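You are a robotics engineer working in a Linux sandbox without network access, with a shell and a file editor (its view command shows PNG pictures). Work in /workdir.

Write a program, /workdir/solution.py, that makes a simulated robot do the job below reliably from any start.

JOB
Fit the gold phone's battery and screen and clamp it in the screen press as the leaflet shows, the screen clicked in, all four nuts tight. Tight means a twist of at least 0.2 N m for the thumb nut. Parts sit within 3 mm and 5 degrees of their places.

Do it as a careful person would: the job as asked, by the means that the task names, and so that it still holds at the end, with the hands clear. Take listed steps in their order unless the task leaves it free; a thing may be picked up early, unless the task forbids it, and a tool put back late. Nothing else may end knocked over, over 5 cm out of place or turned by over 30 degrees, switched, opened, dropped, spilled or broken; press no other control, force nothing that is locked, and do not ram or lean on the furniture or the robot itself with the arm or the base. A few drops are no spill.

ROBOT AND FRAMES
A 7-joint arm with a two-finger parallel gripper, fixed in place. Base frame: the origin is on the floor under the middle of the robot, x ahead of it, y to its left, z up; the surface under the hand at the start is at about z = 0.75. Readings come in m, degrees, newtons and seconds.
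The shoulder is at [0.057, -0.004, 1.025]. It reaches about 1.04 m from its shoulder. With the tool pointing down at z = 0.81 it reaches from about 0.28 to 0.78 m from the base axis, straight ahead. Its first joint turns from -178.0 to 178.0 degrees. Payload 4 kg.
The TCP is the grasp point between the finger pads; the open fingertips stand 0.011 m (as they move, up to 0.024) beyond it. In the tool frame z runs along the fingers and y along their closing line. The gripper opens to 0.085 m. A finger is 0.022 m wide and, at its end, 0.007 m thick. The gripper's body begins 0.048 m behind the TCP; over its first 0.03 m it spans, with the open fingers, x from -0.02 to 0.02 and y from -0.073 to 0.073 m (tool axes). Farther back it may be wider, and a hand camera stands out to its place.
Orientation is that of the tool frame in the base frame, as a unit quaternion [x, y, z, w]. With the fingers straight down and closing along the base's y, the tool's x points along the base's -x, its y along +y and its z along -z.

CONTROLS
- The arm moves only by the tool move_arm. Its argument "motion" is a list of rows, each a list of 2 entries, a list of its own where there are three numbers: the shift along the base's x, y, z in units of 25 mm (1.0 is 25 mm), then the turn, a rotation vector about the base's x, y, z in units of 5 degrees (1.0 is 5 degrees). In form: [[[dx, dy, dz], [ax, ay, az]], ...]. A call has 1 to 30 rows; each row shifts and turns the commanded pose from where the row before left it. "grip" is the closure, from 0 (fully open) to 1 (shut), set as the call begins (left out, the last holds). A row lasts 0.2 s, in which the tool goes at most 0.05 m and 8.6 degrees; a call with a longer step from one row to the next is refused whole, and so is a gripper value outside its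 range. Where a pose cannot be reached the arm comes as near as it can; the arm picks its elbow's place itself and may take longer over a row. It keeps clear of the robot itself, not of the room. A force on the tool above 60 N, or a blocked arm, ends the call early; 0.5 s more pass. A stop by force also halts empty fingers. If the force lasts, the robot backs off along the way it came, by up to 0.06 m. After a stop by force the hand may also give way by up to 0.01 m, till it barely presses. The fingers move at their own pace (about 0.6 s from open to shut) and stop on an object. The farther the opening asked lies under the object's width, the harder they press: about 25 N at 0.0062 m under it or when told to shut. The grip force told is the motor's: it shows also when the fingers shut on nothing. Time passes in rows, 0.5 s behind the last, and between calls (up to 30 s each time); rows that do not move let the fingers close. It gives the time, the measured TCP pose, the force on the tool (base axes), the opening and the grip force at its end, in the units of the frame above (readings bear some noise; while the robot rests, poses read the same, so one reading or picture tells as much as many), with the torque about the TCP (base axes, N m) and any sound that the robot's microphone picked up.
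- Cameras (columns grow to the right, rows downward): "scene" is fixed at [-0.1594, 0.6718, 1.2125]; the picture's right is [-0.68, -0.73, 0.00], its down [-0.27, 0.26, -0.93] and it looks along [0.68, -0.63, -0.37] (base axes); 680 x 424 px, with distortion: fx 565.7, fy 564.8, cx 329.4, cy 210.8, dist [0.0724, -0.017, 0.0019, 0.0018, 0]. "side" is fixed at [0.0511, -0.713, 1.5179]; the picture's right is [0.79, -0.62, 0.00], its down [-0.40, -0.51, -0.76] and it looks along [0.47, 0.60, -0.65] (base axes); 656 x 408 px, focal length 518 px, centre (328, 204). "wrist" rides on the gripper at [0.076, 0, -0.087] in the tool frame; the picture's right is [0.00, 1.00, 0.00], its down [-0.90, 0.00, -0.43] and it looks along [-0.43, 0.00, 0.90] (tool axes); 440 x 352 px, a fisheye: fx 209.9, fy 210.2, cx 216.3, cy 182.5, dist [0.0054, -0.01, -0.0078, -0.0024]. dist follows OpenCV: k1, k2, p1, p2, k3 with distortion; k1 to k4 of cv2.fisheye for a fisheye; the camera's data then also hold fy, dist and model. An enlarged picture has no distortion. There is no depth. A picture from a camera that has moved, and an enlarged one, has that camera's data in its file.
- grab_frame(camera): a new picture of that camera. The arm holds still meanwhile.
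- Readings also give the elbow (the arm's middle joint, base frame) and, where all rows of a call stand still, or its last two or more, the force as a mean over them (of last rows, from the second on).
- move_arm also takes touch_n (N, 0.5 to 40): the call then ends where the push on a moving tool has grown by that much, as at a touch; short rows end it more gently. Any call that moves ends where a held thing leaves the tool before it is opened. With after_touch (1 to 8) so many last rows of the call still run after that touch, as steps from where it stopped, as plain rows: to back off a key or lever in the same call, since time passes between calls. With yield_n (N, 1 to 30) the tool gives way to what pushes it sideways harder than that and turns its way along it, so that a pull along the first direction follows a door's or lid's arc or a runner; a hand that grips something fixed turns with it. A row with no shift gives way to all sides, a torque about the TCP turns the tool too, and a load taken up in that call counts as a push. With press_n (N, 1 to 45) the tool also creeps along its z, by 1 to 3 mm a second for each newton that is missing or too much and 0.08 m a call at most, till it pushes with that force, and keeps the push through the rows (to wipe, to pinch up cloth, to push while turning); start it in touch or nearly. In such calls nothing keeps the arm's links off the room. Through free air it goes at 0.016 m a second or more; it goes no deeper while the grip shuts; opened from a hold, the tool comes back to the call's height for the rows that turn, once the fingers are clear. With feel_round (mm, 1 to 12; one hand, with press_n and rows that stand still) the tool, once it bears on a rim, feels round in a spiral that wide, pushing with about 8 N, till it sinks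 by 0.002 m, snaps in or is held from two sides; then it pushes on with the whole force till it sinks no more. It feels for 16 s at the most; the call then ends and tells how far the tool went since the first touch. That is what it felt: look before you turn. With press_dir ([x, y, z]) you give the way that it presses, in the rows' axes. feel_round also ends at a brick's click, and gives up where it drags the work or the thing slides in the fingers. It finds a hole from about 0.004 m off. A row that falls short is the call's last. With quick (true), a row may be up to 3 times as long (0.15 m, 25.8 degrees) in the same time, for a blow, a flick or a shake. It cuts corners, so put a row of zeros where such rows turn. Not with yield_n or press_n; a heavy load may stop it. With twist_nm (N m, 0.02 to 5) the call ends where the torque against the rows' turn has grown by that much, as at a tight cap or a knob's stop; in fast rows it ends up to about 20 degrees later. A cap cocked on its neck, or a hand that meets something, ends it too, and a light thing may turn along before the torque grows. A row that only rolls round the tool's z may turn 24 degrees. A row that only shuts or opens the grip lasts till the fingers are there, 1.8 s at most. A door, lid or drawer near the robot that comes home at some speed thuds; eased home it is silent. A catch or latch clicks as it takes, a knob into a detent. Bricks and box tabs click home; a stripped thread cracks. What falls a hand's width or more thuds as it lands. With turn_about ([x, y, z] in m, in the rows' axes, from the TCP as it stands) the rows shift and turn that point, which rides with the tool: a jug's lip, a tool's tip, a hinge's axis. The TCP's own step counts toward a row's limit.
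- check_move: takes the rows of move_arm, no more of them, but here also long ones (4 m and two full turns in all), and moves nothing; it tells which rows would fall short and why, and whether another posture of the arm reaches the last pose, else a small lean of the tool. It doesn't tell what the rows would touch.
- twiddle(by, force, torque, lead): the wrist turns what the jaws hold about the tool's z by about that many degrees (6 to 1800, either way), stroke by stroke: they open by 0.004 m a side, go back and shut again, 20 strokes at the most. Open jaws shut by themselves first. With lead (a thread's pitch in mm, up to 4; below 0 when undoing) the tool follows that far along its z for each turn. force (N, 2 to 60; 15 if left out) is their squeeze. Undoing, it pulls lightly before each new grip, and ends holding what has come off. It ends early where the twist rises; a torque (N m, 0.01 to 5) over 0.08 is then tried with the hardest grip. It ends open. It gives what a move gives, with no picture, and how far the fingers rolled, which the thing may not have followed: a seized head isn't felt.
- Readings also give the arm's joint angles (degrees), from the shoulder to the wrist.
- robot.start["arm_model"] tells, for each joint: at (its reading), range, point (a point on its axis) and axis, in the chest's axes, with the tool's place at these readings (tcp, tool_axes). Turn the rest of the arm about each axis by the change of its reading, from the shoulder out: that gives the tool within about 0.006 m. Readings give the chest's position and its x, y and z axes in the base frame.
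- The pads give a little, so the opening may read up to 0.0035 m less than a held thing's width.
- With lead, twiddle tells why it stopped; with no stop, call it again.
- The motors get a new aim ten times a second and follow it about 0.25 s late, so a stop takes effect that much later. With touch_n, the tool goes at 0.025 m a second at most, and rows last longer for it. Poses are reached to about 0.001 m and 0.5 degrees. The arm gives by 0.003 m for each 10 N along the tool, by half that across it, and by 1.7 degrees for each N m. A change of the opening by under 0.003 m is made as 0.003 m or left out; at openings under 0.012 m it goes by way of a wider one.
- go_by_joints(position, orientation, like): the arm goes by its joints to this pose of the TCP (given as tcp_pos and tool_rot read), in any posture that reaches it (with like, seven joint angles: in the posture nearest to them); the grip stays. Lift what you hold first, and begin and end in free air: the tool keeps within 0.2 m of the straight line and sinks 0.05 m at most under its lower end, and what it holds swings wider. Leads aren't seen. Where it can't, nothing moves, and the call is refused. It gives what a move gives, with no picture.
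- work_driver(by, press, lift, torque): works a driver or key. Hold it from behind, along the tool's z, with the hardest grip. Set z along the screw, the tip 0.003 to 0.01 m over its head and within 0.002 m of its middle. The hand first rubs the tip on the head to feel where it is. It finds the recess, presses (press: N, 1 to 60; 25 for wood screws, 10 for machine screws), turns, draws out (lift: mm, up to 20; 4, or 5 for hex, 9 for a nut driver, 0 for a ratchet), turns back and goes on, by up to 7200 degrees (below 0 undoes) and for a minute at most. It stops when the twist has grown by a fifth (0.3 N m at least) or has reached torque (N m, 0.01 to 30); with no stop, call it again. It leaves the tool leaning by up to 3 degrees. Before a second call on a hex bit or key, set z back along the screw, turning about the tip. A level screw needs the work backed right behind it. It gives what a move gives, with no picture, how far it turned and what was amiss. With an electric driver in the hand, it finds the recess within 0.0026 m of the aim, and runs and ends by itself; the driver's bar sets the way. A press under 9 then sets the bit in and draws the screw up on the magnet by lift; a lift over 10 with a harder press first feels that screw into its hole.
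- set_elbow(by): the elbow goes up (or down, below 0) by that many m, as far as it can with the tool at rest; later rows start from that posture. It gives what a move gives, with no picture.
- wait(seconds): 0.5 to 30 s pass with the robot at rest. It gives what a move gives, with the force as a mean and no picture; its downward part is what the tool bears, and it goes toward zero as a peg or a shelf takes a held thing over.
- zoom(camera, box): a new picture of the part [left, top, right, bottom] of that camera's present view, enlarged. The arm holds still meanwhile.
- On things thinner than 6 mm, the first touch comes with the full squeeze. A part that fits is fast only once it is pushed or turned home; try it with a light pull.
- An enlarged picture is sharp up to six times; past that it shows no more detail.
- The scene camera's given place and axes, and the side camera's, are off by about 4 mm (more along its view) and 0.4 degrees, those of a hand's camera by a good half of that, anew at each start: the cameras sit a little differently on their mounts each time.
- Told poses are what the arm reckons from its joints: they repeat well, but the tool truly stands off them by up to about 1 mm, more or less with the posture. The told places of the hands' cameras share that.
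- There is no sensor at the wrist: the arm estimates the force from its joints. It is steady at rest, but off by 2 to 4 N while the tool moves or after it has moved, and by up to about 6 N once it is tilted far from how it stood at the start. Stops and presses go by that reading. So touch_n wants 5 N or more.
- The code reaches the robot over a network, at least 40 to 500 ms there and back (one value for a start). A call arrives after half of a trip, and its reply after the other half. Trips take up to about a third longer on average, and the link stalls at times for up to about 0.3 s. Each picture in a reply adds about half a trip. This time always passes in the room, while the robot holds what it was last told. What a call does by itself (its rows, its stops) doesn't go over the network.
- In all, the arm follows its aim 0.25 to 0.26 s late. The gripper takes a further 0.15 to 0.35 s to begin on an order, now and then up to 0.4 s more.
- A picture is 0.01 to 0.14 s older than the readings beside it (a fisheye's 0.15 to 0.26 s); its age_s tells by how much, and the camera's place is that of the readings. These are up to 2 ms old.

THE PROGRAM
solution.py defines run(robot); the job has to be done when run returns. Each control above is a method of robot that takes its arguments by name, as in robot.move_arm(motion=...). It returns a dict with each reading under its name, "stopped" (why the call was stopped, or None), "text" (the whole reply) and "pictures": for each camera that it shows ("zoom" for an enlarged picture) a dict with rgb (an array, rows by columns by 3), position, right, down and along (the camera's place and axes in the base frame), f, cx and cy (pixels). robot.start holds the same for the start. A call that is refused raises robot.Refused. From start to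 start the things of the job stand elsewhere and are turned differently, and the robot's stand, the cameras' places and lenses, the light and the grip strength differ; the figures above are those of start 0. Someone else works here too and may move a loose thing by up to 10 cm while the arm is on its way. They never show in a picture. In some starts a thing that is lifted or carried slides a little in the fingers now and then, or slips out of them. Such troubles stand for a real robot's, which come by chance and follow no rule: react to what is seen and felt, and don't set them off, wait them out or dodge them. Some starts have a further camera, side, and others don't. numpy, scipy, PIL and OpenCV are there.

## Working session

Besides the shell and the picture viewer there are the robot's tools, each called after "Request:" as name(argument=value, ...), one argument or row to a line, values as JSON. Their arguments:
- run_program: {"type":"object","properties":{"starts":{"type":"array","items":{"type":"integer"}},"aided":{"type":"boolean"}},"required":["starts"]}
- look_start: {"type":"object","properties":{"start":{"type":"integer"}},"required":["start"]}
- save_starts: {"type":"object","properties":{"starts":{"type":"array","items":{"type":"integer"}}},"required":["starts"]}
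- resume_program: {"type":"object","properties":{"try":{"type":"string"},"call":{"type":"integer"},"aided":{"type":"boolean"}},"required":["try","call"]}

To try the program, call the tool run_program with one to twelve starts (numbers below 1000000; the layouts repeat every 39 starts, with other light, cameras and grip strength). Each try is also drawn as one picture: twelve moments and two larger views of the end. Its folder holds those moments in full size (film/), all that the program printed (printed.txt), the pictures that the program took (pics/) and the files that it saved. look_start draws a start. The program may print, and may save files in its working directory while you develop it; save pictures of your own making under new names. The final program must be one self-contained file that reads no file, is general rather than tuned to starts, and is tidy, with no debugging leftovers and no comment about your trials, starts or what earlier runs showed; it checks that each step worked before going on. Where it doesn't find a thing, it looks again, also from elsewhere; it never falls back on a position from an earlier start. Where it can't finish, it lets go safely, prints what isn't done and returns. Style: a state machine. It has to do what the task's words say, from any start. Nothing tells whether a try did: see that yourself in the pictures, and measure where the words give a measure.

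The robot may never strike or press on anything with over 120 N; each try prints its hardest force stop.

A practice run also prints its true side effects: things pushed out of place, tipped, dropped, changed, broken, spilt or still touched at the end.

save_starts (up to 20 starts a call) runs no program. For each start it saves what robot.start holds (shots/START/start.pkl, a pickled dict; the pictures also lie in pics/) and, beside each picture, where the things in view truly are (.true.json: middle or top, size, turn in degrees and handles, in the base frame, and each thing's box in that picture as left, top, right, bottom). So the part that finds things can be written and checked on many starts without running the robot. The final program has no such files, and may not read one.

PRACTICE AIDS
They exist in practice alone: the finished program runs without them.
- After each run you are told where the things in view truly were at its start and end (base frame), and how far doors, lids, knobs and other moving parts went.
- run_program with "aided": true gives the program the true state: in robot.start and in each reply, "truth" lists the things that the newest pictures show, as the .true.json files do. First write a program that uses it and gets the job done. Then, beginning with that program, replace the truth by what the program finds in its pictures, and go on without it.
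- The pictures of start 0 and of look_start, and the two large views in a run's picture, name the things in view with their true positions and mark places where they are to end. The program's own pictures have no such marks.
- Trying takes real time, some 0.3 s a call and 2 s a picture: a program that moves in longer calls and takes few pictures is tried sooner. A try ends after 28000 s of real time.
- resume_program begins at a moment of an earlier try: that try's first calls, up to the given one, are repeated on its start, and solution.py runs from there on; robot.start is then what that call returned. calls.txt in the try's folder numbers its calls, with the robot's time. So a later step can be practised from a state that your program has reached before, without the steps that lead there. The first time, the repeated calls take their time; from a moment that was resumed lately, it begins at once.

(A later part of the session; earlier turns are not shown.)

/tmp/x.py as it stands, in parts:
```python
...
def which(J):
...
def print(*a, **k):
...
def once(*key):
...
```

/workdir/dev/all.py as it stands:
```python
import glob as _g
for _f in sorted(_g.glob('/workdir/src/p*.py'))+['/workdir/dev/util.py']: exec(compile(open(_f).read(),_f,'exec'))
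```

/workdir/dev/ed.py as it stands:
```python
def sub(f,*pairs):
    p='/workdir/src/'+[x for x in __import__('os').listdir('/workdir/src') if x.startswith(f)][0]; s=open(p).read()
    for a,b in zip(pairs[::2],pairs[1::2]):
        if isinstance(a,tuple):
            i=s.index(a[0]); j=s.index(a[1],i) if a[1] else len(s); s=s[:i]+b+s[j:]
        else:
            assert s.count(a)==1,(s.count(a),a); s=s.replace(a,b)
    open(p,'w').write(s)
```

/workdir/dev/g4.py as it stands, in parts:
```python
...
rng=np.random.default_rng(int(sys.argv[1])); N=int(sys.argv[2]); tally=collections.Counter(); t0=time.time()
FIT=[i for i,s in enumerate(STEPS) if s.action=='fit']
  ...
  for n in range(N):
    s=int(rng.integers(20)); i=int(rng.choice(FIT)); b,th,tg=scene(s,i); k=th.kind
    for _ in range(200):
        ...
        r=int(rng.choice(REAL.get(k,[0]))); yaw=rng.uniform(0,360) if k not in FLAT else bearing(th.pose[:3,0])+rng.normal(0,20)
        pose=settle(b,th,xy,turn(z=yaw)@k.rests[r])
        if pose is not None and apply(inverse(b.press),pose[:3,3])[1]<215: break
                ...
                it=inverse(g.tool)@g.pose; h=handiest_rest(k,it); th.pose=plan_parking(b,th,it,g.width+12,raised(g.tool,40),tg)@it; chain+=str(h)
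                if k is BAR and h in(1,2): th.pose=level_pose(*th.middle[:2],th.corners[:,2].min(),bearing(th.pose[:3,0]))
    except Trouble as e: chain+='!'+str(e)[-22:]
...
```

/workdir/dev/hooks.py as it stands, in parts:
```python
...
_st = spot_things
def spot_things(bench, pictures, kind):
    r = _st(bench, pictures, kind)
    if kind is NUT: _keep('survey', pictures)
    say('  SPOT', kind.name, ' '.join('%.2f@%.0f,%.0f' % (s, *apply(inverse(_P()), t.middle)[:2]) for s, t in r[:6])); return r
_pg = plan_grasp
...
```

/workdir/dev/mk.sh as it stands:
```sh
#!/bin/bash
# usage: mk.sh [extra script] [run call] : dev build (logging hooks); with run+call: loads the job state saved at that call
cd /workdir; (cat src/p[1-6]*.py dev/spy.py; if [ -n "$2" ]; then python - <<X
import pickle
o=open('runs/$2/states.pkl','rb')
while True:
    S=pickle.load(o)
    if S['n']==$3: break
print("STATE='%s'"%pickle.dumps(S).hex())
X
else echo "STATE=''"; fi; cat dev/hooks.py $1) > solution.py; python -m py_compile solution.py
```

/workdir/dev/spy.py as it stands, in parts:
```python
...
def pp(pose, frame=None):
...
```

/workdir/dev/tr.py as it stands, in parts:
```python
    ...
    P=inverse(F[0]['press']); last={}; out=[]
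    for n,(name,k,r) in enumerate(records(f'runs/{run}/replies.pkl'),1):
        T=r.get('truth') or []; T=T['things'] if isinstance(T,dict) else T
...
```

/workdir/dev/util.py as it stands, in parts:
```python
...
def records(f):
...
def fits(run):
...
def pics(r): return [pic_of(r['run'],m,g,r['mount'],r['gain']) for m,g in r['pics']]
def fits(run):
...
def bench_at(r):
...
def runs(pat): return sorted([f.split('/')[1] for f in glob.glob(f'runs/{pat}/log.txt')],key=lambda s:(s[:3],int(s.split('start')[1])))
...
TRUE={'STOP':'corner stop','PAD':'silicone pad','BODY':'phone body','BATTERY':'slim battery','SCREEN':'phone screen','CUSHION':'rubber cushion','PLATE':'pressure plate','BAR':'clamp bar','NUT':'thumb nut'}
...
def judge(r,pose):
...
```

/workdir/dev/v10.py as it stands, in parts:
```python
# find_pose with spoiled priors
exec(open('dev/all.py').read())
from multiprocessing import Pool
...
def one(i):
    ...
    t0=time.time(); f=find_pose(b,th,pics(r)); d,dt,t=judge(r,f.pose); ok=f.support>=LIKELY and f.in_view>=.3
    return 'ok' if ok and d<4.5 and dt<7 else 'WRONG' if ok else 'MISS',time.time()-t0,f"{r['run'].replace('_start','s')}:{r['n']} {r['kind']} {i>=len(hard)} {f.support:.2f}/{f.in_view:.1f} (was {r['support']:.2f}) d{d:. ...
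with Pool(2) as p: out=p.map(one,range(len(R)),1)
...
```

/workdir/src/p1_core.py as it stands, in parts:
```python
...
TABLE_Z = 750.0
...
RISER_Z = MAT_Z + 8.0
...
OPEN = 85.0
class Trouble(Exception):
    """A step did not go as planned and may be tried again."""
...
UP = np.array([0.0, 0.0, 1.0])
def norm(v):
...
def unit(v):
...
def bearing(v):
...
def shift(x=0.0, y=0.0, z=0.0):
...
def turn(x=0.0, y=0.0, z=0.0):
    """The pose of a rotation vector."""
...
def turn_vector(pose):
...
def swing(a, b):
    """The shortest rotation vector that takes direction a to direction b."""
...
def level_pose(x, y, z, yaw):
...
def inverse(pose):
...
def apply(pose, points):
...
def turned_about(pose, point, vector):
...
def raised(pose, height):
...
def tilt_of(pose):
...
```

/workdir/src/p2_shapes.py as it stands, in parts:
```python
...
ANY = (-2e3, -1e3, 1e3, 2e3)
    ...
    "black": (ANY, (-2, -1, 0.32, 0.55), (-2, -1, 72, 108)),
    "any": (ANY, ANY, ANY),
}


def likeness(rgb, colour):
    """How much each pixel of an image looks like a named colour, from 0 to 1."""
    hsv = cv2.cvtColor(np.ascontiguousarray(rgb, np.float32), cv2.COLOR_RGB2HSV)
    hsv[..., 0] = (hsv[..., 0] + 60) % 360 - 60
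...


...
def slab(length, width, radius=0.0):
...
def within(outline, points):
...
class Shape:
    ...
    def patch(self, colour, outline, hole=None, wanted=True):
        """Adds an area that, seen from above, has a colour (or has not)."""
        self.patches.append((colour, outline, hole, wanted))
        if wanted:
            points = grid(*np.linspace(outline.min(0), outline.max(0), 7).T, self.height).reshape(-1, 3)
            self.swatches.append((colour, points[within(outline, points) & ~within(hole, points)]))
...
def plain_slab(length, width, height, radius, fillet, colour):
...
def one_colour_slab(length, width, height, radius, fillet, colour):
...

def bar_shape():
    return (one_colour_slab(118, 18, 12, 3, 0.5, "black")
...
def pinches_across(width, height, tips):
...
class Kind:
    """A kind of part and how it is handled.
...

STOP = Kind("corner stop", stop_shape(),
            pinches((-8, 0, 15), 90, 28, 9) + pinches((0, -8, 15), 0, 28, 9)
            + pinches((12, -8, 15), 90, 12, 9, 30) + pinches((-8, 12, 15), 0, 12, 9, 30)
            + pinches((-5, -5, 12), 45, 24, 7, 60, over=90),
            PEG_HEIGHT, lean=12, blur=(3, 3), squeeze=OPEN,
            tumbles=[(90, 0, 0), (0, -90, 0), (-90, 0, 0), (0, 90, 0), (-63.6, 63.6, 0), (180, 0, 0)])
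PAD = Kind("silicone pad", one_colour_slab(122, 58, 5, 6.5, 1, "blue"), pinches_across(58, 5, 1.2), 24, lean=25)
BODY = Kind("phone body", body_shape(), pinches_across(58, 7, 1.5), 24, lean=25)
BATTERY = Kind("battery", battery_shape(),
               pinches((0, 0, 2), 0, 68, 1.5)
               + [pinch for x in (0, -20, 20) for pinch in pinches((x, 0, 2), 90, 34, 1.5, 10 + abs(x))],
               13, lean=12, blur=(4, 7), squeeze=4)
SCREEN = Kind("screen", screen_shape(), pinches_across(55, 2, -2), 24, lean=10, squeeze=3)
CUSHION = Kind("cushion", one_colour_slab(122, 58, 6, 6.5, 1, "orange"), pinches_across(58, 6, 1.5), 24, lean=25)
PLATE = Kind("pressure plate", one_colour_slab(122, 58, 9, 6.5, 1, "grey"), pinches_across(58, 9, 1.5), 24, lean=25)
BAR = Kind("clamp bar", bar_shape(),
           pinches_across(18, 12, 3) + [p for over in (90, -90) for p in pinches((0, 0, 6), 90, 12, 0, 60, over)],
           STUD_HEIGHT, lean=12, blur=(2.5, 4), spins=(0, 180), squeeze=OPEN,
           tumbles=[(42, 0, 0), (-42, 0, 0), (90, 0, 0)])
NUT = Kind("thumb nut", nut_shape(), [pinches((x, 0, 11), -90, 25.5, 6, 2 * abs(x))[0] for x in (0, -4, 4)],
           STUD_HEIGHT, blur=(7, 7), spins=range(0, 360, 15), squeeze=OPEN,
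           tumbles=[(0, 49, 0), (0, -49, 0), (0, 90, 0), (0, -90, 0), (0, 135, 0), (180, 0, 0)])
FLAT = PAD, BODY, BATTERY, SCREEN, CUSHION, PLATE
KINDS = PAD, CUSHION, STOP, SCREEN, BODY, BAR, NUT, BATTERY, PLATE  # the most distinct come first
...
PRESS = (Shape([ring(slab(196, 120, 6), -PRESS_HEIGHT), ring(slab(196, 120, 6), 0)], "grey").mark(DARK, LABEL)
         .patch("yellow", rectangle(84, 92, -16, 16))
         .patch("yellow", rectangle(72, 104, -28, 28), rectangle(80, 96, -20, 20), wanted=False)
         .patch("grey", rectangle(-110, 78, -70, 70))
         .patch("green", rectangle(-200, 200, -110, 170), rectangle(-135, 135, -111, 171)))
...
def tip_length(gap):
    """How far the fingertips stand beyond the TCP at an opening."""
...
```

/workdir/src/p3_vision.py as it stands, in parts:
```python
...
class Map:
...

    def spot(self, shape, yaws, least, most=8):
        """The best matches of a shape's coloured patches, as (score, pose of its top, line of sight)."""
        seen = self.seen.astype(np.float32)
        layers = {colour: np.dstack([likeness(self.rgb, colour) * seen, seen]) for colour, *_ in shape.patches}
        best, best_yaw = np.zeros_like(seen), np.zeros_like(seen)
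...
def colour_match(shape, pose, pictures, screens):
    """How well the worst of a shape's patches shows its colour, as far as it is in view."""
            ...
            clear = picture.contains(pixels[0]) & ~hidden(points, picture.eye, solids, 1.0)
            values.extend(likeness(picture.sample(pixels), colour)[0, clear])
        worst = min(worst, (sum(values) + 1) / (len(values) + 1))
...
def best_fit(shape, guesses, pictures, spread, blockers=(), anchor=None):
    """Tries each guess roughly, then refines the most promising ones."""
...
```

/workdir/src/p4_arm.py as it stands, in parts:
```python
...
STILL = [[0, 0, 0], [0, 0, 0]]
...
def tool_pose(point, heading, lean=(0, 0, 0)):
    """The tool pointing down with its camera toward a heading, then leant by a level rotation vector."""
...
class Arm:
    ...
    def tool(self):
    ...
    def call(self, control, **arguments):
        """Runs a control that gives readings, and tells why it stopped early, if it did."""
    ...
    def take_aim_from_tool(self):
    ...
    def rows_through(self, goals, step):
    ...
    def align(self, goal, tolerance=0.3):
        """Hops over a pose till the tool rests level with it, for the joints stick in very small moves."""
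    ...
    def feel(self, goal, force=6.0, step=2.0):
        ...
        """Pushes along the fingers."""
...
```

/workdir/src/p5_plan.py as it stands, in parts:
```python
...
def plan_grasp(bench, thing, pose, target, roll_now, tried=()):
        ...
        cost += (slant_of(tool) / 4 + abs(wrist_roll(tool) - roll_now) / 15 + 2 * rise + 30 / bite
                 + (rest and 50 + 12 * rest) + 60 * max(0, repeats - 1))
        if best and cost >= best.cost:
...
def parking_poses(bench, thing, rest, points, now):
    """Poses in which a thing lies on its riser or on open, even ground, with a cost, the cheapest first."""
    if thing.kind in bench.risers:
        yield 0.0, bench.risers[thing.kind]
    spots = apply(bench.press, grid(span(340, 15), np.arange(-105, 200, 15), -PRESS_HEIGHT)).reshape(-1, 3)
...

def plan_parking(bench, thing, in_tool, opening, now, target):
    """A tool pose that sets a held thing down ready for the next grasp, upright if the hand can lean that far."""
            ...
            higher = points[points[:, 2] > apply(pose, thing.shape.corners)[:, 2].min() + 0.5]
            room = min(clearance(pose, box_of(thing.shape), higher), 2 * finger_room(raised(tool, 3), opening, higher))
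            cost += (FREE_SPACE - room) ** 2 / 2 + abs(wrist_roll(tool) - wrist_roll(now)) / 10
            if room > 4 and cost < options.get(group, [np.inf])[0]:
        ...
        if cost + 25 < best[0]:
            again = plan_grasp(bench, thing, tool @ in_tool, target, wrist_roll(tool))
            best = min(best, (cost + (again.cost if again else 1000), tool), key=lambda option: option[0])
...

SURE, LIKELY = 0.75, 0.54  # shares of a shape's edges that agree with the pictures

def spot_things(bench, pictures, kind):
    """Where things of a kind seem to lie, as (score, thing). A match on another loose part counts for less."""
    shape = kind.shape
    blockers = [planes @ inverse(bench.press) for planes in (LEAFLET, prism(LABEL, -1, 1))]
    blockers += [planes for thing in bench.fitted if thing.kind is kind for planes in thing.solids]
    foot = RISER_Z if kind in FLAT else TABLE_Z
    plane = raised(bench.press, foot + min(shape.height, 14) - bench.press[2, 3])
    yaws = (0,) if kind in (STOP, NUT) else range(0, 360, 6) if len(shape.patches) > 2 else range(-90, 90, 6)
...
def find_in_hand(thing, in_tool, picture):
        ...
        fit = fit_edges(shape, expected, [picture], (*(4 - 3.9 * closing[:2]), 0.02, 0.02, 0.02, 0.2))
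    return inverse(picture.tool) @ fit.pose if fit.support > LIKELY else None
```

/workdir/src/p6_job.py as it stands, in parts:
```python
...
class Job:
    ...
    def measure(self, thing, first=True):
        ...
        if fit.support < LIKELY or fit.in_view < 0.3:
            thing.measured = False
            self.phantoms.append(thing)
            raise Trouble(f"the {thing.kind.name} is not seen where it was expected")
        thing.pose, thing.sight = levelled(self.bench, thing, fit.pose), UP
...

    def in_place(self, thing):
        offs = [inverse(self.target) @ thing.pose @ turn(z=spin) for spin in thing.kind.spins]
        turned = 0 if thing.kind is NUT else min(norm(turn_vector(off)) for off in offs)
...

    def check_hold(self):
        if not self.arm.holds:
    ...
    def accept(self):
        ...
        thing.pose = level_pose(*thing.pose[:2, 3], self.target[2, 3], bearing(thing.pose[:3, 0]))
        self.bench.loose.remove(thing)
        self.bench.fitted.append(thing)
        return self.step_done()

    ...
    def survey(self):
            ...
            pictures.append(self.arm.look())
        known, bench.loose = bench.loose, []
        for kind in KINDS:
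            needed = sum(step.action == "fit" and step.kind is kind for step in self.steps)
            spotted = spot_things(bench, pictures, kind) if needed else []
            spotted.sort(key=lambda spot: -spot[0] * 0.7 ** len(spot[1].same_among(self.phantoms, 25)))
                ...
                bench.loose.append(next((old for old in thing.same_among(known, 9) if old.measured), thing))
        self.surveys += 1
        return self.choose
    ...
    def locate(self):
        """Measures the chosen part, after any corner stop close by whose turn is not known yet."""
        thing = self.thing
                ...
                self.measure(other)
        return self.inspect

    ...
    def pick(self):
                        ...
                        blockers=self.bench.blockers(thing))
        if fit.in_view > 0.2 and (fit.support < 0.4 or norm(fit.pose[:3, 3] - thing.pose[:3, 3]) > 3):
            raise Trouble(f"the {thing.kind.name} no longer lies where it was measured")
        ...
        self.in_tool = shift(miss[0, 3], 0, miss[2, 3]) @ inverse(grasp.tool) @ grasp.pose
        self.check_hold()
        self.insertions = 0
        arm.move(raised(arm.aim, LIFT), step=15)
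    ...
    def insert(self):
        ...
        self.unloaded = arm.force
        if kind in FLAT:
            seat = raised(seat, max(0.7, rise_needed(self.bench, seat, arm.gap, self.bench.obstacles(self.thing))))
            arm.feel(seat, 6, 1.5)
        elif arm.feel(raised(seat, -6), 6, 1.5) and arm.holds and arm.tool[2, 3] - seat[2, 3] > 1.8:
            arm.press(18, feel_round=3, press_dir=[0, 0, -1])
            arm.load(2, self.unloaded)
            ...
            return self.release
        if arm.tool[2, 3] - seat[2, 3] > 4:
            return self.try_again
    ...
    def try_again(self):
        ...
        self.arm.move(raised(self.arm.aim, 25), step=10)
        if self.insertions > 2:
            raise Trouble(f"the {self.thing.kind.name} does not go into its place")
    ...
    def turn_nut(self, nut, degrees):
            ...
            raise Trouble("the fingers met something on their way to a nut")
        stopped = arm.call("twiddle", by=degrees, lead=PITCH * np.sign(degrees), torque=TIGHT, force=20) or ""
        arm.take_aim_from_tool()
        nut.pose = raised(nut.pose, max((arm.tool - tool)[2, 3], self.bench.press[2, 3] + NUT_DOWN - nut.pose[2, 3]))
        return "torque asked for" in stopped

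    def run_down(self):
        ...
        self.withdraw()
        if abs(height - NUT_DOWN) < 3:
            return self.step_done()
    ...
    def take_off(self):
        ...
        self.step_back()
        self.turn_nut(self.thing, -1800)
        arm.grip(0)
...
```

```bash
cd /workdir && python - <<'E'
exec(open('dev/ed.py').read())
sub('p3','''    def spot(self, shape''','''    def _layer(self, colour):
        if colour != EDGE:
            return likeness(self.rgb, colour)
        change = cv2.morphologyEx(cv2.blur(self.rgb, (2, 2)), cv2.MORPH_GRADIENT, np.ones((3, 3))).max(-1)
        return np.clip((change - 7) / 15, 0, 1)

    def spot(self, shape''','np.dstack([likeness(self.rgb, colour) * seen, seen])','np.dstack([self._layer(colour) * seen, seen])')
sub('p1','''    "any": (ANY, ANY, ANY),
}
''','''    "any": (ANY, ANY, ANY),
}
EDGE = "edge"  # stands for a change from any colour to another
''')
sub('p2','        if wanted:\n','        if wanted and colour != EDGE:\n','def bar_shape','''def plate_shape():
    return (plain_slab(122, 58, 9, 6.5, 1, "grey").patch("grey", slab(118, 54))
            .patch(EDGE, slab(127, 63), slab(119, 55)).patch(EDGE, slab(104, 40), wanted=False))


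def bar_shape''','one_colour_slab(122, 58, 9, 6.5, 1, "grey")','plate_shape()')
sub('p5','''def spot_things(bench, pictures, kind):
    """Where things of a kind seem to lie, as (score, thing). A match on another loose part counts for less."""''','''def spot_things(bench, pictures, kind, foot):
    """Where things of a kind seem to lie at a height, as (score, thing). A match on another part counts for less."""''',
'''    foot = RISER_Z if kind in FLAT else TABLE_Z
''','')
sub('p6',('        known, bench.loose = bench.loose, []','        self.surveys += 1'),'''        known, bench.loose = bench.loose, []
        for kind in KINDS:
            self.list_parts(kind, pictures, [thing for thing in known if thing.kind is kind])
''','''    def in_place(self''','''    def list_parts(self, kind, pictures, known):
        """Adds the likeliest parts of a kind to the loose ones. A known part stays unless it is seen elsewhere."""
        bench, found = self.bench, []
        needed = sum(step.action == "fit" and step.kind is kind for step in self.steps)
        feet = [RISER_Z if kind in FLAT else TABLE_Z] if needed else []
        if self.surveys and len(known) < needed:
            feet.append(bench.press[2, 3] + 20)
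        spotted = [(score * 0.7 ** len(thing.same_among(self.phantoms, 25)), thing)
                   for foot in feet for score, thing in spot_things(bench, pictures, kind, foot)]
        for _, thing in sorted(spotted + [(LIKELY, thing) for thing in known], key=lambda spot: -spot[0]):
            if len(found) == needed:
                break
            if kind in FLAT and not self.surveys:
                bench.risers[kind] = thing.pose
            if thing not in known:
                thing.pose = bench.resting(thing, thing.pose)[0]
            if not thing.same_among(found, 22):
                found.append(next((old for old in thing.same_among(known, 9) if old.measured), thing))
        bench.loose += found

    def in_place(self''',
('        offs = [inverse(self.target)','    def check_hold'),'''        off = min((inverse(self.target) @ thing.pose @ turn(z=spin) for spin in thing.kind.spins),
                  key=lambda pose: norm(turn_vector(pose)))
        straight = thing.kind is NUT or (is_level(thing.kind, off) and abs(turn_vector(off)[2]) < 4)
        return straight and norm(off[:2, 3]) < 2.2 and -3.5 < off[2, 3] < 2.3

''',
'''            thing.measured = False
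            self.phantoms.append(thing)
''','''            self.bench.loose.remove(thing)
            self.phantoms.append(thing)
''',
('''        """Measures the chosen part, after''','        return self.inspect'),'''        """First measures what may be in the way: a corner stop close by, or anything that seems to lie on the press."""
        for other in [other for other in self.bench.loose if other is not self.thing and not other.measured]:
            on_press = within(slab(*PRESS.size[:2]), apply(inverse(self.bench.press), [other.middle]))[0]
            if on_press or (other.kind is STOP and self.thing.distance_to(other) < 20):
                self.measure(other)
''',
'''        if kind in FLAT:
            seat = raised(seat, max(0.7, rise_needed(self.bench, seat, arm.gap, self.bench.obstacles(self.thing))))
            arm.feel(seat, 6, 1.5)
        elif arm.feel(raised(seat, -6), 6, 1.5) and arm.holds and arm.tool[2, 3] - seat[2, 3] > 1.8:
''','''        drop = 12 if kind is BAR else 0  # a bar that is on its studs slides down them by itself
        if kind in FLAT:
            seat = raised(seat, max(0.7, rise_needed(self.bench, seat, arm.gap, self.bench.obstacles(self.thing))))
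            arm.feel(seat, 6, 1.5)
        elif arm.feel(raised(seat, -6), 6, 1.5) and arm.holds and arm.tool[2, 3] - seat[2, 3] > 1.8 + drop:
''','seat[2, 3] > 4:','seat[2, 3] > 4 + drop:','self.insertions > 2','self.insertions > 3',
('        stopped = arm.call("twiddle"','        arm.take_aim_from_tool()\n        nut.pose'),'''        calls = int(np.ceil(abs(degrees) / 900))
        for _ in range(calls):
            stopped = arm.call("twiddle", by=degrees / calls, lead=PITCH * np.sign(degrees), torque=TIGHT, force=20)
            if stopped or arm.holds:
                break
''','return "torque asked for" in stopped','return "torque asked for" in (stopped or "")',
('        self.turn_nut(self.thing, -1800)','        self.check_hold()\n        return self.park'),'''        self.turn_nut(self.thing, -2700)
        arm.grip(0)
        self.in_tool = inverse(tool_pose(UP * (5 + tip_length(26)), 0))
        if arm.feel(raised(arm.aim, 20), 6, 1.5) and arm.holds:
            self.release()
            return self.accept()
''','abs(height - NUT_DOWN) < 3','abs(height - NUT_DOWN) < 3.5')
s=open('dev/hooks.py').read().replace('def spot_things(bench, pictures, kind):\n    r = _st(bench, pictures, kind)','def spot_things(bench, pictures, kind, foot):\n    r = _st(bench, pictures, kind, foot)').replace("for s, t in r[:6]","for s, t in sorted(r, key=lambda x: -x[0])[:6]"); open('dev/hooks.py','w').write(s)
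E
cat > dev/v11.py <<'E'
# survey replay for a kind: score of true vs best false
exec(open('dev/all.py').read())
from multiprocessing import Pool
cv2.setNumThreads(1)
K=sys.argv[2]; R=[]
for run in runs(sys.argv[1]):
    F=fits(run); last=None; seen=set()
    for i,r in enumerate(F):
        if r['tag']!='survey': continue
        T=[t for _,_,rep in records(f'runs/{run}/replies.pkl')[r['n']-22:r['n']] for t in (lambda T:T['things'] if isinstance(T,dict) else T)(rep.get('truth') or []) if t['name']==TRUE[K] and 'centre' in t] if len(seen)<9 else []
        if T and (key:=tuple(np.round(T[-1]['centre'],2))) not in seen: seen.add(key); r['c']=np.array(T[-1]['centre'])*1000; R.append(r)
def one(i):
    r=R[i]; b,_=bench_at(r); k=globals()[K]; b.loose=[t for t in b.loose if t.kind is not k]; P=pics(r)
    S=[s for foot in (RISER_Z,784) for s in spot_things(b,P,k,foot)]; near=lambda t:norm((t.middle-r['c'])[:2])<35
    f=max([s for s in S if not near(s[1])]+[(0,None)],key=lambda s:s[0])
    return f"s{r['run'][9:]}{apply(inverse(r['press']),r['c']).round().astype(int)}{max([s for s,t in S if near(t)]+[0]):.2f}/{f[0]:.2f}".replace('0.','.').replace('  ',' ').replace('  ',' ')
with Pool(2) as p: print(K,' '.join(p.map(one,range(len(R)),1)))
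E
export OMP_NUM_THREADS=1; python dev/v11.py '019*' PLATE;  python dev/v11.py '019_start[14]*' BODY
```

```text
Traceback (most recent call last):
  File "<stdin>", line 9, in <module>
  File "<string>", line 7, in sub
AssertionError: (0, '    "any": (ANY, ANY, ANY),\n}\n')
multiprocessing.pool.RemoteTraceback: 
"""
Traceback (most recent call last):
  File "/workdir/dev/v11.py", line 14, in one
    S=[s for foot in (RISER_Z,784) for s in spot_things(b,P,k,foot)]; near=lambda t:norm((t.middle-r['c'])[:2])<35
                                            ~~~~~~~~~~~^^^^^^^^^^^^
TypeError: spot_things() takes 3 positional arguments but 4 were given
"""

The above exception was the direct cause of the following exception:

Traceback (most recent call last):
  File "/workdir/dev/v11.py", line 17, in <module>
    with Pool(2) as p: print(K,' '.join(p.map(one,range(len(R)),1)))
                                        ~~~~~^^^^^^^^^^^^^^^^^^^^^
TypeError: spot_things() takes 3 positional arguments but 4 were given
multiprocessing.pool.RemoteTraceback: 
"""
Traceback (most recent call last):
  File "/workdir/dev/v11.py", line 14, in one
    S=[s for foot in (RISER_Z,784) for s in spot_things(b,P,k,foot)]; near=lambda t:norm((t.middle-r['c'])[:2])<35
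                                            ~~~~~~~~~~~^^^^^^^^^^^^
TypeError: spot_things() takes 3 positional arguments but 4 were given
"""

The above exception was the direct cause of the following exception:

Traceback (most recent call last):
  File "/workdir/dev/v11.py", line 17, in <module>
    with Pool(2) as p: print(K,' '.join(p.map(one,range(len(R)),1)))
                                        ~~~~~^^^^^^^^^^^^^^^^^^^^^
TypeError: spot_things() takes 3 positional arguments but 4 were given
```

```bash
cd /workdir && cat > dev/ed.py <<'E'
def sub(f,*pairs):
    import glob
    files=sorted(glob.glob('/workdir/src/p*.py'),key=lambda p:not p.split('/')[-1].startswith(f))
    for a,b in zip(pairs[::2],pairs[1::2]):
        for p in files:
            s=open(p).read(); key=a[0] if isinstance(a,tuple) else a
            if key not in s: continue
            if isinstance(a,tuple):
                i=s.index(a[0]); j=s.find(a[1],i) if a[1] else len(s)
                if j<0: print('FAILED end',repr(a[1][:60])); break
                s=s[:i]+b+s[j:]
            elif s.count(a)>1: print('FAILED many',repr(a[:60])); break
            else: s=s.replace(a,b)
            open(p,'w').write(s); break
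        else: print('FAILED',repr(key[:70]))
E
ls $(ls -td /tmp/bash_jobs.1000/* | sed -n 2p); grep -l "def list_parts" -r /tmp 2>/dev/null | head
```

```text
pid
rc
stderr
stdout
waiter
```

```bash
cd /workdir && python - <<'E'
exec(open('dev/ed.py').read())
sub('p1','''

def likeness(''','''EDGE = "edge"  # stands for a change from any colour to another


def likeness(''')
sub('p2','        if wanted:\n','        if wanted and colour != EDGE:\n','def bar_shape','''def plate_shape():
    return (plain_slab(122, 58, 9, 6.5, 1, "grey").patch("grey", slab(118, 54))
            .patch(EDGE, slab(127, 63), slab(119, 55)).patch(EDGE, slab(104, 40), wanted=False))


def bar_shape''','one_colour_slab(122, 58, 9, 6.5, 1, "grey")','plate_shape()')
sub('p5',('def spot_things(bench, pictures, kind):','    shape = kind'),'''def spot_things(bench, pictures, kind, foot):
    """Where things of a kind seem to lie at a height, as (score, thing). A match on another part counts for less."""
''',
'''    foot = RISER_Z if kind in FLAT else TABLE_Z
''','')
sub('p6',('        known, bench.loose = bench.loose, []','        self.surveys += 1'),'''        known, bench.loose = bench.loose, []
        for kind in KINDS:
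            self.list_parts(kind, pictures, [thing for thing in known if thing.kind is kind])
''','''    def in_place(self''','''    def list_parts(self, kind, pictures, known):
        """Adds the likeliest parts of a kind to the loose ones. A known part stays unless it is seen elsewhere."""
        bench, found = self.bench, []
        needed = sum(step.action == "fit" and step.kind is kind for step in self.steps)
        feet = [RISER_Z if kind in FLAT else TABLE_Z] if needed else []
        if self.surveys and len(known) < needed:
            feet.append(bench.press[2, 3] + 20)
        spotted = [(score * 0.7 ** len(thing.same_among(self.phantoms, 25)), thing)
                   for foot in feet for score, thing in spot_things(bench, pictures, kind, foot)]
        for _, thing in sorted(spotted + [(LIKELY, thing) for thing in known], key=lambda spot: -spot[0]):
            if len(found) == needed:
                break
            if kind in FLAT and not self.surveys:
                bench.risers[kind] = thing.pose
            if thing not in known:
                thing.pose = bench.resting(thing, thing.pose)[0]
            if not thing.same_among(found, 22):
                found.append(next((old for old in thing.same_among(known, 9) if old.measured), thing))
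        bench.loose += found

    def in_place(self''',
('        offs = [inverse(self.target)','    def check_hold'),'''        off = min((inverse(self.target) @ thing.pose @ turn(z=spin) for spin in thing.kind.spins),
                  key=lambda pose: norm(turn_vector(pose)))
        straight = thing.kind is NUT or (is_level(thing.kind, off) and abs(turn_vector(off)[2]) < 4)
        return straight and norm(off[:2, 3]) < 2.2 and -3.5 < off[2, 3] < 2.3

''',
'''            thing.measured = False
            self.phantoms.append(thing)
''','''            self.bench.loose.remove(thing)
            self.phantoms.append(thing)
''',
('''        """Measures the chosen part, after''','        return self.inspect'),'''        """First measures what may be in the way: a corner stop close by, or what seems to lie on the press."""
        for other in [other for other in self.bench.loose if other is not self.thing and not other.measured]:
            on_press = within(slab(*PRESS.size[:2]), apply(inverse(self.bench.press), [other.middle]))[0]
            if on_press or (other.kind is STOP and self.thing.distance_to(other) < 20):
                self.measure(other)
''',
'''        if kind in FLAT:
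            seat = raised''','''        drop = 12 if kind is BAR else 0  # a bar that is on its studs slides down them by itself
        if kind in FLAT:
            seat = raised''','seat[2, 3] > 1.8:','seat[2, 3] > 1.8 + drop:','seat[2, 3] > 4:','seat[2, 3] > 4 + drop:','self.insertions > 2','self.insertions > 3',
('        stopped = arm.call("twiddle"','        arm.take_aim_from_tool()\n        nut.pose'),'''        calls = int(np.ceil(abs(degrees) / 900))
        for _ in range(calls):
            stopped = arm.call("twiddle", by=degrees / calls, lead=PITCH * np.sign(degrees), torque=TIGHT, force=20)
            if stopped or arm.holds:
                break
''','return "torque asked for" in stopped','return "torque asked for" in (stopped or "")',
('        self.turn_nut(self.thing, -1800)','        self.check_hold()\n        return self.park'),'''        self.turn_nut(self.thing, -2700)
        arm.grip(0)
        self.in_tool = inverse(tool_pose(UP * (5 + tip_length(26)), 0))
        if arm.feel(raised(arm.aim, 20), 6, 1.5) and arm.holds:
            self.release()
            return self.accept()
''','abs(height - NUT_DOWN) < 3','abs(height - NUT_DOWN) < 3.5')
s=open('dev/hooks.py').read().replace('def spot_things(bench, pictures, kind):\n    r = _st(bench, pictures, kind)','def spot_things(bench, pictures, kind, foot):\n    r = _st(bench, pictures, kind, foot)').replace("for s, t in r[:6]","for s, t in sorted(r, key=lambda x: -x[0])[:6]"); open('dev/hooks.py','w').write(s)
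E
export OMP_NUM_THREADS=1; python dev/v11.py '019*' PLATE 2>&1 | tail -3;  python dev/v11.py '019_start[14]*' BODY 2>&1 | tail -3
```

```text
PLATE s1[-206 -27 1].96/.44 s2[-192 -11 1].83/.48 s2[-62 -3 28].90/.42 s2[-1 0 24].00/.52 s3[-206 -27 1].91/.44 s3[-1 0 24].00/.44 s4[-212 -23 1].93/.43 s5[-206 -27 0].90/.43 s7[-191 -16 1].93/.55 s8[-190 -8 0].89/.46 s9[-207 -27 0].92/.50 s10[-214 -9 1].92/.44 s11[-205 -26 1].94/.47 s13[-195 -8 1].89/.42 s14[-204 -25 0].95/.51
BODY s1[209 -10 1].57/.07 s1[116 -6 16].47/.06 s1[-1 0 9].57/.08 s4[209 -11 1].59/.06 s4[86 -4 21].12/.09 s10[210 -11 1].54/.07 s10[211 -9 1].55/.08 s11[219 -1 1].65/.11 s11[70 0 28].75/.13 s13[211 -11 1].62/.07 s13[194 -10 1].58/.13 s13[1 0 9].29/.08 s14[211 -10 0].57/.11
```

```bash
cd /workdir && cat > dev/v12.py <<'E'
# find_in_hand replay
exec(open('dev/all.py').read())
from multiprocessing import Pool
cv2.setNumThreads(1)
R=[r for run in runs(sys.argv[1]) for r in fits(run) if r['tag']=='hand']
_fe=fit_edges; L=[]
def fit_edges(*a,**k): f=_fe(*a,**k); L.append(f); return f
def one(i):
    r=R[i]; p=pics(r)[0]; L.clear(); s=find_in_hand(Thing(r['K'],np.eye(4)),r['in_tool'],p)
    f=max(L[-3:],key=lambda f:f.support) if s is None else min(L,key=lambda f:np.abs(f.pose-p.tool@s).sum())
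    d,dt,t=judge(r,f.pose); return r['kind'],r['state'],f.support,d,dt,judge(r,p.tool@r['in_tool'])[:2],f"{r['run'].replace('_start','s')}:{r['n']}",pp(f.pose,p.tool@r['in_tool'])
with Pool(2) as p: out=p.map(one,range(len(R)),8)
for k in TRUE:
    G=np.array([o[2:5] for o in out if o[0]==k and o[1]=='carry' and o[3]<99]); print(k,len(G),np.percentile(G[:,0],(0,10,50)),np.percentile(G[:,2],(50,90,100)).round(1))
for o in out:
    if o[1]=='carry' and (o[2]<.6 or o[4]>3): print(o[6],o[0],'%.2f d%.1f dt%.1f prior d%.1f dt%.1f'%(*o[2:5],*o[5]),o[7])
E
export OMP_NUM_THREADS=1; python dev/v12.py '019*' 2>&1 | tail -32
```

```text
STOP 48 [0.57 0.82 0.96] [0.2 0.6 0.8]
PAD 19 [0.29 0.36 0.79] [0.2 1.8 2. ]
BODY 11 [0.66 0.7  0.82] [0.2 0.9 0.9]
BATTERY 8 [0.71 0.72 0.92] [0.8 0.9 0.9]
SCREEN 7 [0.58 0.6  0.66] [1.9 1.9 1.9]
CUSHION 8 [0.31 0.65 0.83] [1.7 2.2 2.4]
PLATE 7 [0.66 0.68 0.87] [0.1 0.2 0.2]
BAR 18 [0.66 0.7  0.77] [0.4 1.2 1.5]
NUT 24 [0.73 0.75 0.8 ] [0.7 1.4 1.8]
019s2:1149 CUSHION 0.31 d29.0 dt1.6 prior d25.2 dt1.8 (3.6 -0.1 -3.7|0 0.6 -0.1)
019s3:556 PAD 0.29 d17.2 dt0.2 prior d22.9 dt0.2 (5.7 0 0.4|0 -0.1 0.1)
019s11:640 PAD 0.37 d20.6 dt0.0 prior d30.1 dt2.7 (9.5 0 0.5|0 2.7 -0.1)
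019s11:660 PAD 0.32 d18.2 dt0.2 prior d21.4 dt0.7 (3.3 0 0.6|0 -1 0)
019s14:100 STOP 0.57 d1.9 dt0.2 prior d1.9 dt0.2 (0 -0.9 0|0 0 0)
019s14:327 PAD 0.58 d1.9 dt2.0 prior d1.9 dt2.0 (0.1 0 0|0 0 -0.1)
019s14:538 SCREEN 0.58 d1.5 dt1.9 prior d2.0 dt1.9 (1 0.1 0|0 0 -0.1)
```

```bash
cd /workdir && python - <<'E'
exec(open('dev/ed.py').read())
sub('p5','if fit.support > LIKELY else None','if fit.support > POSSIBLE else None','SURE, LIKELY = 0.75, 0.54 ','SURE, LIKELY, POSSIBLE = 0.75, 0.54, 0.43 ',
'(fit.support < 0.4 or','(fit.support < POSSIBLE or',
'''    if thing.kind in bench.risers:
        yield''','''    if thing.kind in bench.risers and tilt_of(rest) < 1:
        yield''',
'def plan_parking','''def settled(thing, pose):
    """The pose in which a thing comes to lie when it is let go. A slab that leans on one edge falls flat."""
    if thing.kind in (STOP, NUT) or tilt_of(pose) > 80:
        return pose
    corners = apply(pose, thing.shape.corners)
    return turned_about(pose, corners[corners[:, 2].argmin()], swing(pose[:3, 2], UP))


def plan_parking''',
'''            room = min(clearance(pose, box_of(thing.shape), higher), 2 * finger_room(raised(tool, 3), opening, higher))
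''','''            room = min(2 * finger_room(raised(tool, 3), opening, higher),
                       *(clearance(way, box_of(thing.shape), higher) for way in (pose, settled(thing, pose))))
''','plan_grasp(bench, thing, tool @ in_tool, target','plan_grasp(bench, thing, settled(thing, tool @ in_tool), target',
'''            values.extend(''','''            clear &= unit(picture.eye - points) @ pose[:3, 2] > 0.2
            values.extend(''',
'pinches_across(58, 7, 1.5), 24, lean=25)','pinches_across(58, 7, 1.5), 24, lean=25, tumbles=END_OVER_END)',
'24, lean=10, squeeze=3)','24, lean=10, squeeze=3, tumbles=END_OVER_END)',
'blur=(4, 7), squeeze=4)','blur=(4, 7), squeeze=4, tumbles=[(75, 0, 0), (-75, 0, 0)])',
'STOP = Kind(','END_OVER_END = [(0, 78, 0), (0, -78, 0)]\nSTOP = Kind(')
s=open('dev/g4.py').read()
s=s.replace("if k is BAR and h in(1,2): th.pose=level_pose(*th.middle[:2],th.corners[:,2].min(),bearing(th.pose[:3,0]))","th.pose=settled(th,th.pose)")
s=s.replace("i=int(rng.choice(FIT));","i=int(rng.choice(FIT if len(sys.argv)<4 else eval(sys.argv[3])));").replace("@k.rests[r])","@(turn(x=180) if len(sys.argv)>4 else k.rests[r]))")
open('dev/g4.py','w').write(s)
E
export OMP_NUM_THREADS=1; (timeout 500 python -u dev/g4.py 1 9 5,6,7 flip > /tmp/a.txt 2>&1 & timeout 500 python -u dev/g4.py 2 9 5,6,7 flip > /tmp/b.txt 2>&1; wait); cat /tmp/a.txt /tmp/b.txt
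```

```text
18 6 ttery 0 (133.7 -71.8 -7|180 0 27.3) 3333333
7 6 ttery 0 (133.3 -83.3 -7|180 0 -32.5) 3333333
creen0:31Fx1 | ttery0:32Fx2 | ttery0:332Fx1 | ttery0:3333333x2 149s
14 6 ttery 0 (139.4 -55.7 -7|180 0 10.1) 3333333
creen0:1Fx2 | ttery0:32Fx1 | ttery0:3333333x1 82s
```

```bash
cd /workdir && python - <<'E'
exec(open('dev/ed.py').read())
sub('p5','''and tilt_of(rest) < 1:
        yield 0.0, bench.risers[thing.kind]''','''and abs(rest[2, 2]) > 0.999:
        yield 0.0, bench.risers[thing.kind] @ turned_about(np.eye(4), thing.shape.middle, turn_vector(rest))''',
'[(75, 0, 0), (-75, 0, 0)]','[(78, 0, 0), (-78, 0, 0), (180, 0, 0)]','[(0, 78, 0), (0, -78, 0)]','[(0, 78, 0), (0, -78, 0), (180, 0, 0)]')
E
export OMP_NUM_THREADS=1; (timeout 500 python -u dev/g4.py 1 9 5,6,7 flip > /tmp/a.txt 2>&1 & timeout 500 python -u dev/g4.py 2 9 5,6,7 flip > /tmp/b.txt 2>&1; wait); cat /tmp/a.txt /tmp/b.txt
```

```text
4 6 ttery 0 (149.2 -52.4 -7|180 0 -27.5) 3333333
6 6 ttery 0 (160.9 -49.2 -7|180 0 -5) 3333333
creen0:31Fx1 | ttery0:31Fx1 | ttery0:331Fx2 | ttery0:3333333x2 165s
14 6 ttery 0 (139.4 -55.7 -7|180 0 10.1) 3333333
6 6 ttery 0 (150.5 -48.7 -7|180 0 -9.9) 3333333
creen0:1Fx2 | ttery0:3333333x2 101s
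```

```bash
cd /workdir && python - <<'E'
exec(open('dev/ed.py').read())
sub('p5','(rest and 50 + 12 * rest) +','(rest and 50 + 12 * rest + 130 * (rest >= len(kind.rests) - 1)) +')
E
cat > dev/x_common2.py <<'E'
def drop(J, seed=0, lo=0.0, hi=1.1):
    arm = J.arm; k = J.thing.kind; rng = np.random.default_rng([seed, which(J) or 0, len(J.steps)])
    goal = raised(J.target @ inverse(J.in_tool), J.bench.press[2, 3] + (30 if k is STOP else 62) - J.target[2, 3])
    rows = arm.rows_through(plan_route(J.bench, arm.aim, goal, arm.gap, J.thing, J.in_tool), 22)
    n = int(len(rows) * rng.uniform(lo, hi))
    if n: arm.call('move_arm', motion=rows[:n][:30])
    arm.call('move_arm', motion=(rows[n:n + 2] + [STILL])[:2], grip=float(max(0, 1 - (arm.gap + 5) / OPEN)))
    raise Trouble('synthetic drop')
E
cat > dev/x2.py <<'E'
CAP = 2700
FLIP = {6: BATTERY, 4: BODY, 13: SCREEN}
def TRIAL(J, name, w):
    k = J.thing and J.thing.kind
    if w in (1, 3, 10, 11):
        if name == 'carry' and k not in (STOP, NUT):
            for i in range(2):
                if once('drop', len(J.steps), i): drop(J, i + 5)
        if name == 'carry' and k is NUT and once('drop', len(J.steps)): drop(J, 3, 0.6, 1.3)
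        if name in ('run_down', 'tighten'): return J.step_done
        if name == 'insert' and k is BAR and once('early', len(J.steps)):
            seat = J.target @ inverse(J.in_tool); J.arm.align(raised(seat, 25)); J.arm.feel(raised(seat, 14), 6, 1.5); return J.release
    if w in FLIP and k is FLIP[w] and name == 'plan' and once('flip'):
        J.thing.pose = J.thing.pose @ shift(z=k.shape.height) @ turn(x=180); J.attempts = 12
E
cat dev/x_common.py dev/x_common2.py dev/x2.py > /tmp/x.py; dev/mk.sh /tmp/x.py; python dev/names.py
export OMP_NUM_THREADS=1; (timeout 500 python -u dev/g4.py 1 5 5 flip > /tmp/a.txt 2>&1 & timeout 500 python -u dev/g4.py 2 9 6 flip > /tmp/b.txt 2>&1; wait); cat /tmp/a.txt /tmp/b.txt
cat > /tmp/t.py <<'E'
exec(open('dev/all.py').read())
# smoke: list_parts on a recorded survey
r=[r for r in fits('019_start13') if r['tag']=='survey'][-1]; b,_=bench_at(r); J=Job.__new__(Job); J.bench=b; J.steps=list(STEPS[6:]); J.surveys=3; J.phantoms=[]; P=pics(r)
known,b.loose=[t for t in b.loose if t.kind is not CUSHION],[]
for k in KINDS: J.list_parts(k,P,[t for t in known if t.kind is k])
print([(t.kind.name[-4:],*apply(inverse(b.press),t.middle)[:2].astype(int).tolist()) for t in b.loose])
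r=[r for r in fits('019_start13') if r['tag']=='cal'][0]; print([round(best_fit(PRESS,[r['guess']],[p],(10,10,.05,.02,.02,10)).support,2) for p in pics(r)],[round(colour_match(PRESS,r['guess'],[p],[[]]),2) for p in pics(r)])
E
python /tmp/t.py | sed 's/np.float32//g'
```

```text
undefined ['refusal', 'trouble']
unused ['__init__', '_'] []
long [(1032, 121), (1408, 122), (1638, 122)]
 stop0:10Fx1 |  stop0:610Fx1 |  stop3:10Fx1 |  stop6:20Fx2 58s
 stop1:30Fx2 |  stop2:20Fx1 |  stop3:610Fx2 |  stop4:20Fx1 |  stop6:620Fx1 87s
[('hion', -196, 80), ('reen', -194, 166), (' bar', -356, 5), (' bar', -3, -26), (' nut', 313, -119), (' nut', 272, -228), (' nut', 368, 98), (' nut', 121, -11), ('tery', 208, -96), ('late', -194, -8)]
[0.57, 0.55, 0.61, 0.58, 0.61, 0.69] [(0.92), (0.5), (0.5), (0.86), (0.74), (0.72)]
```

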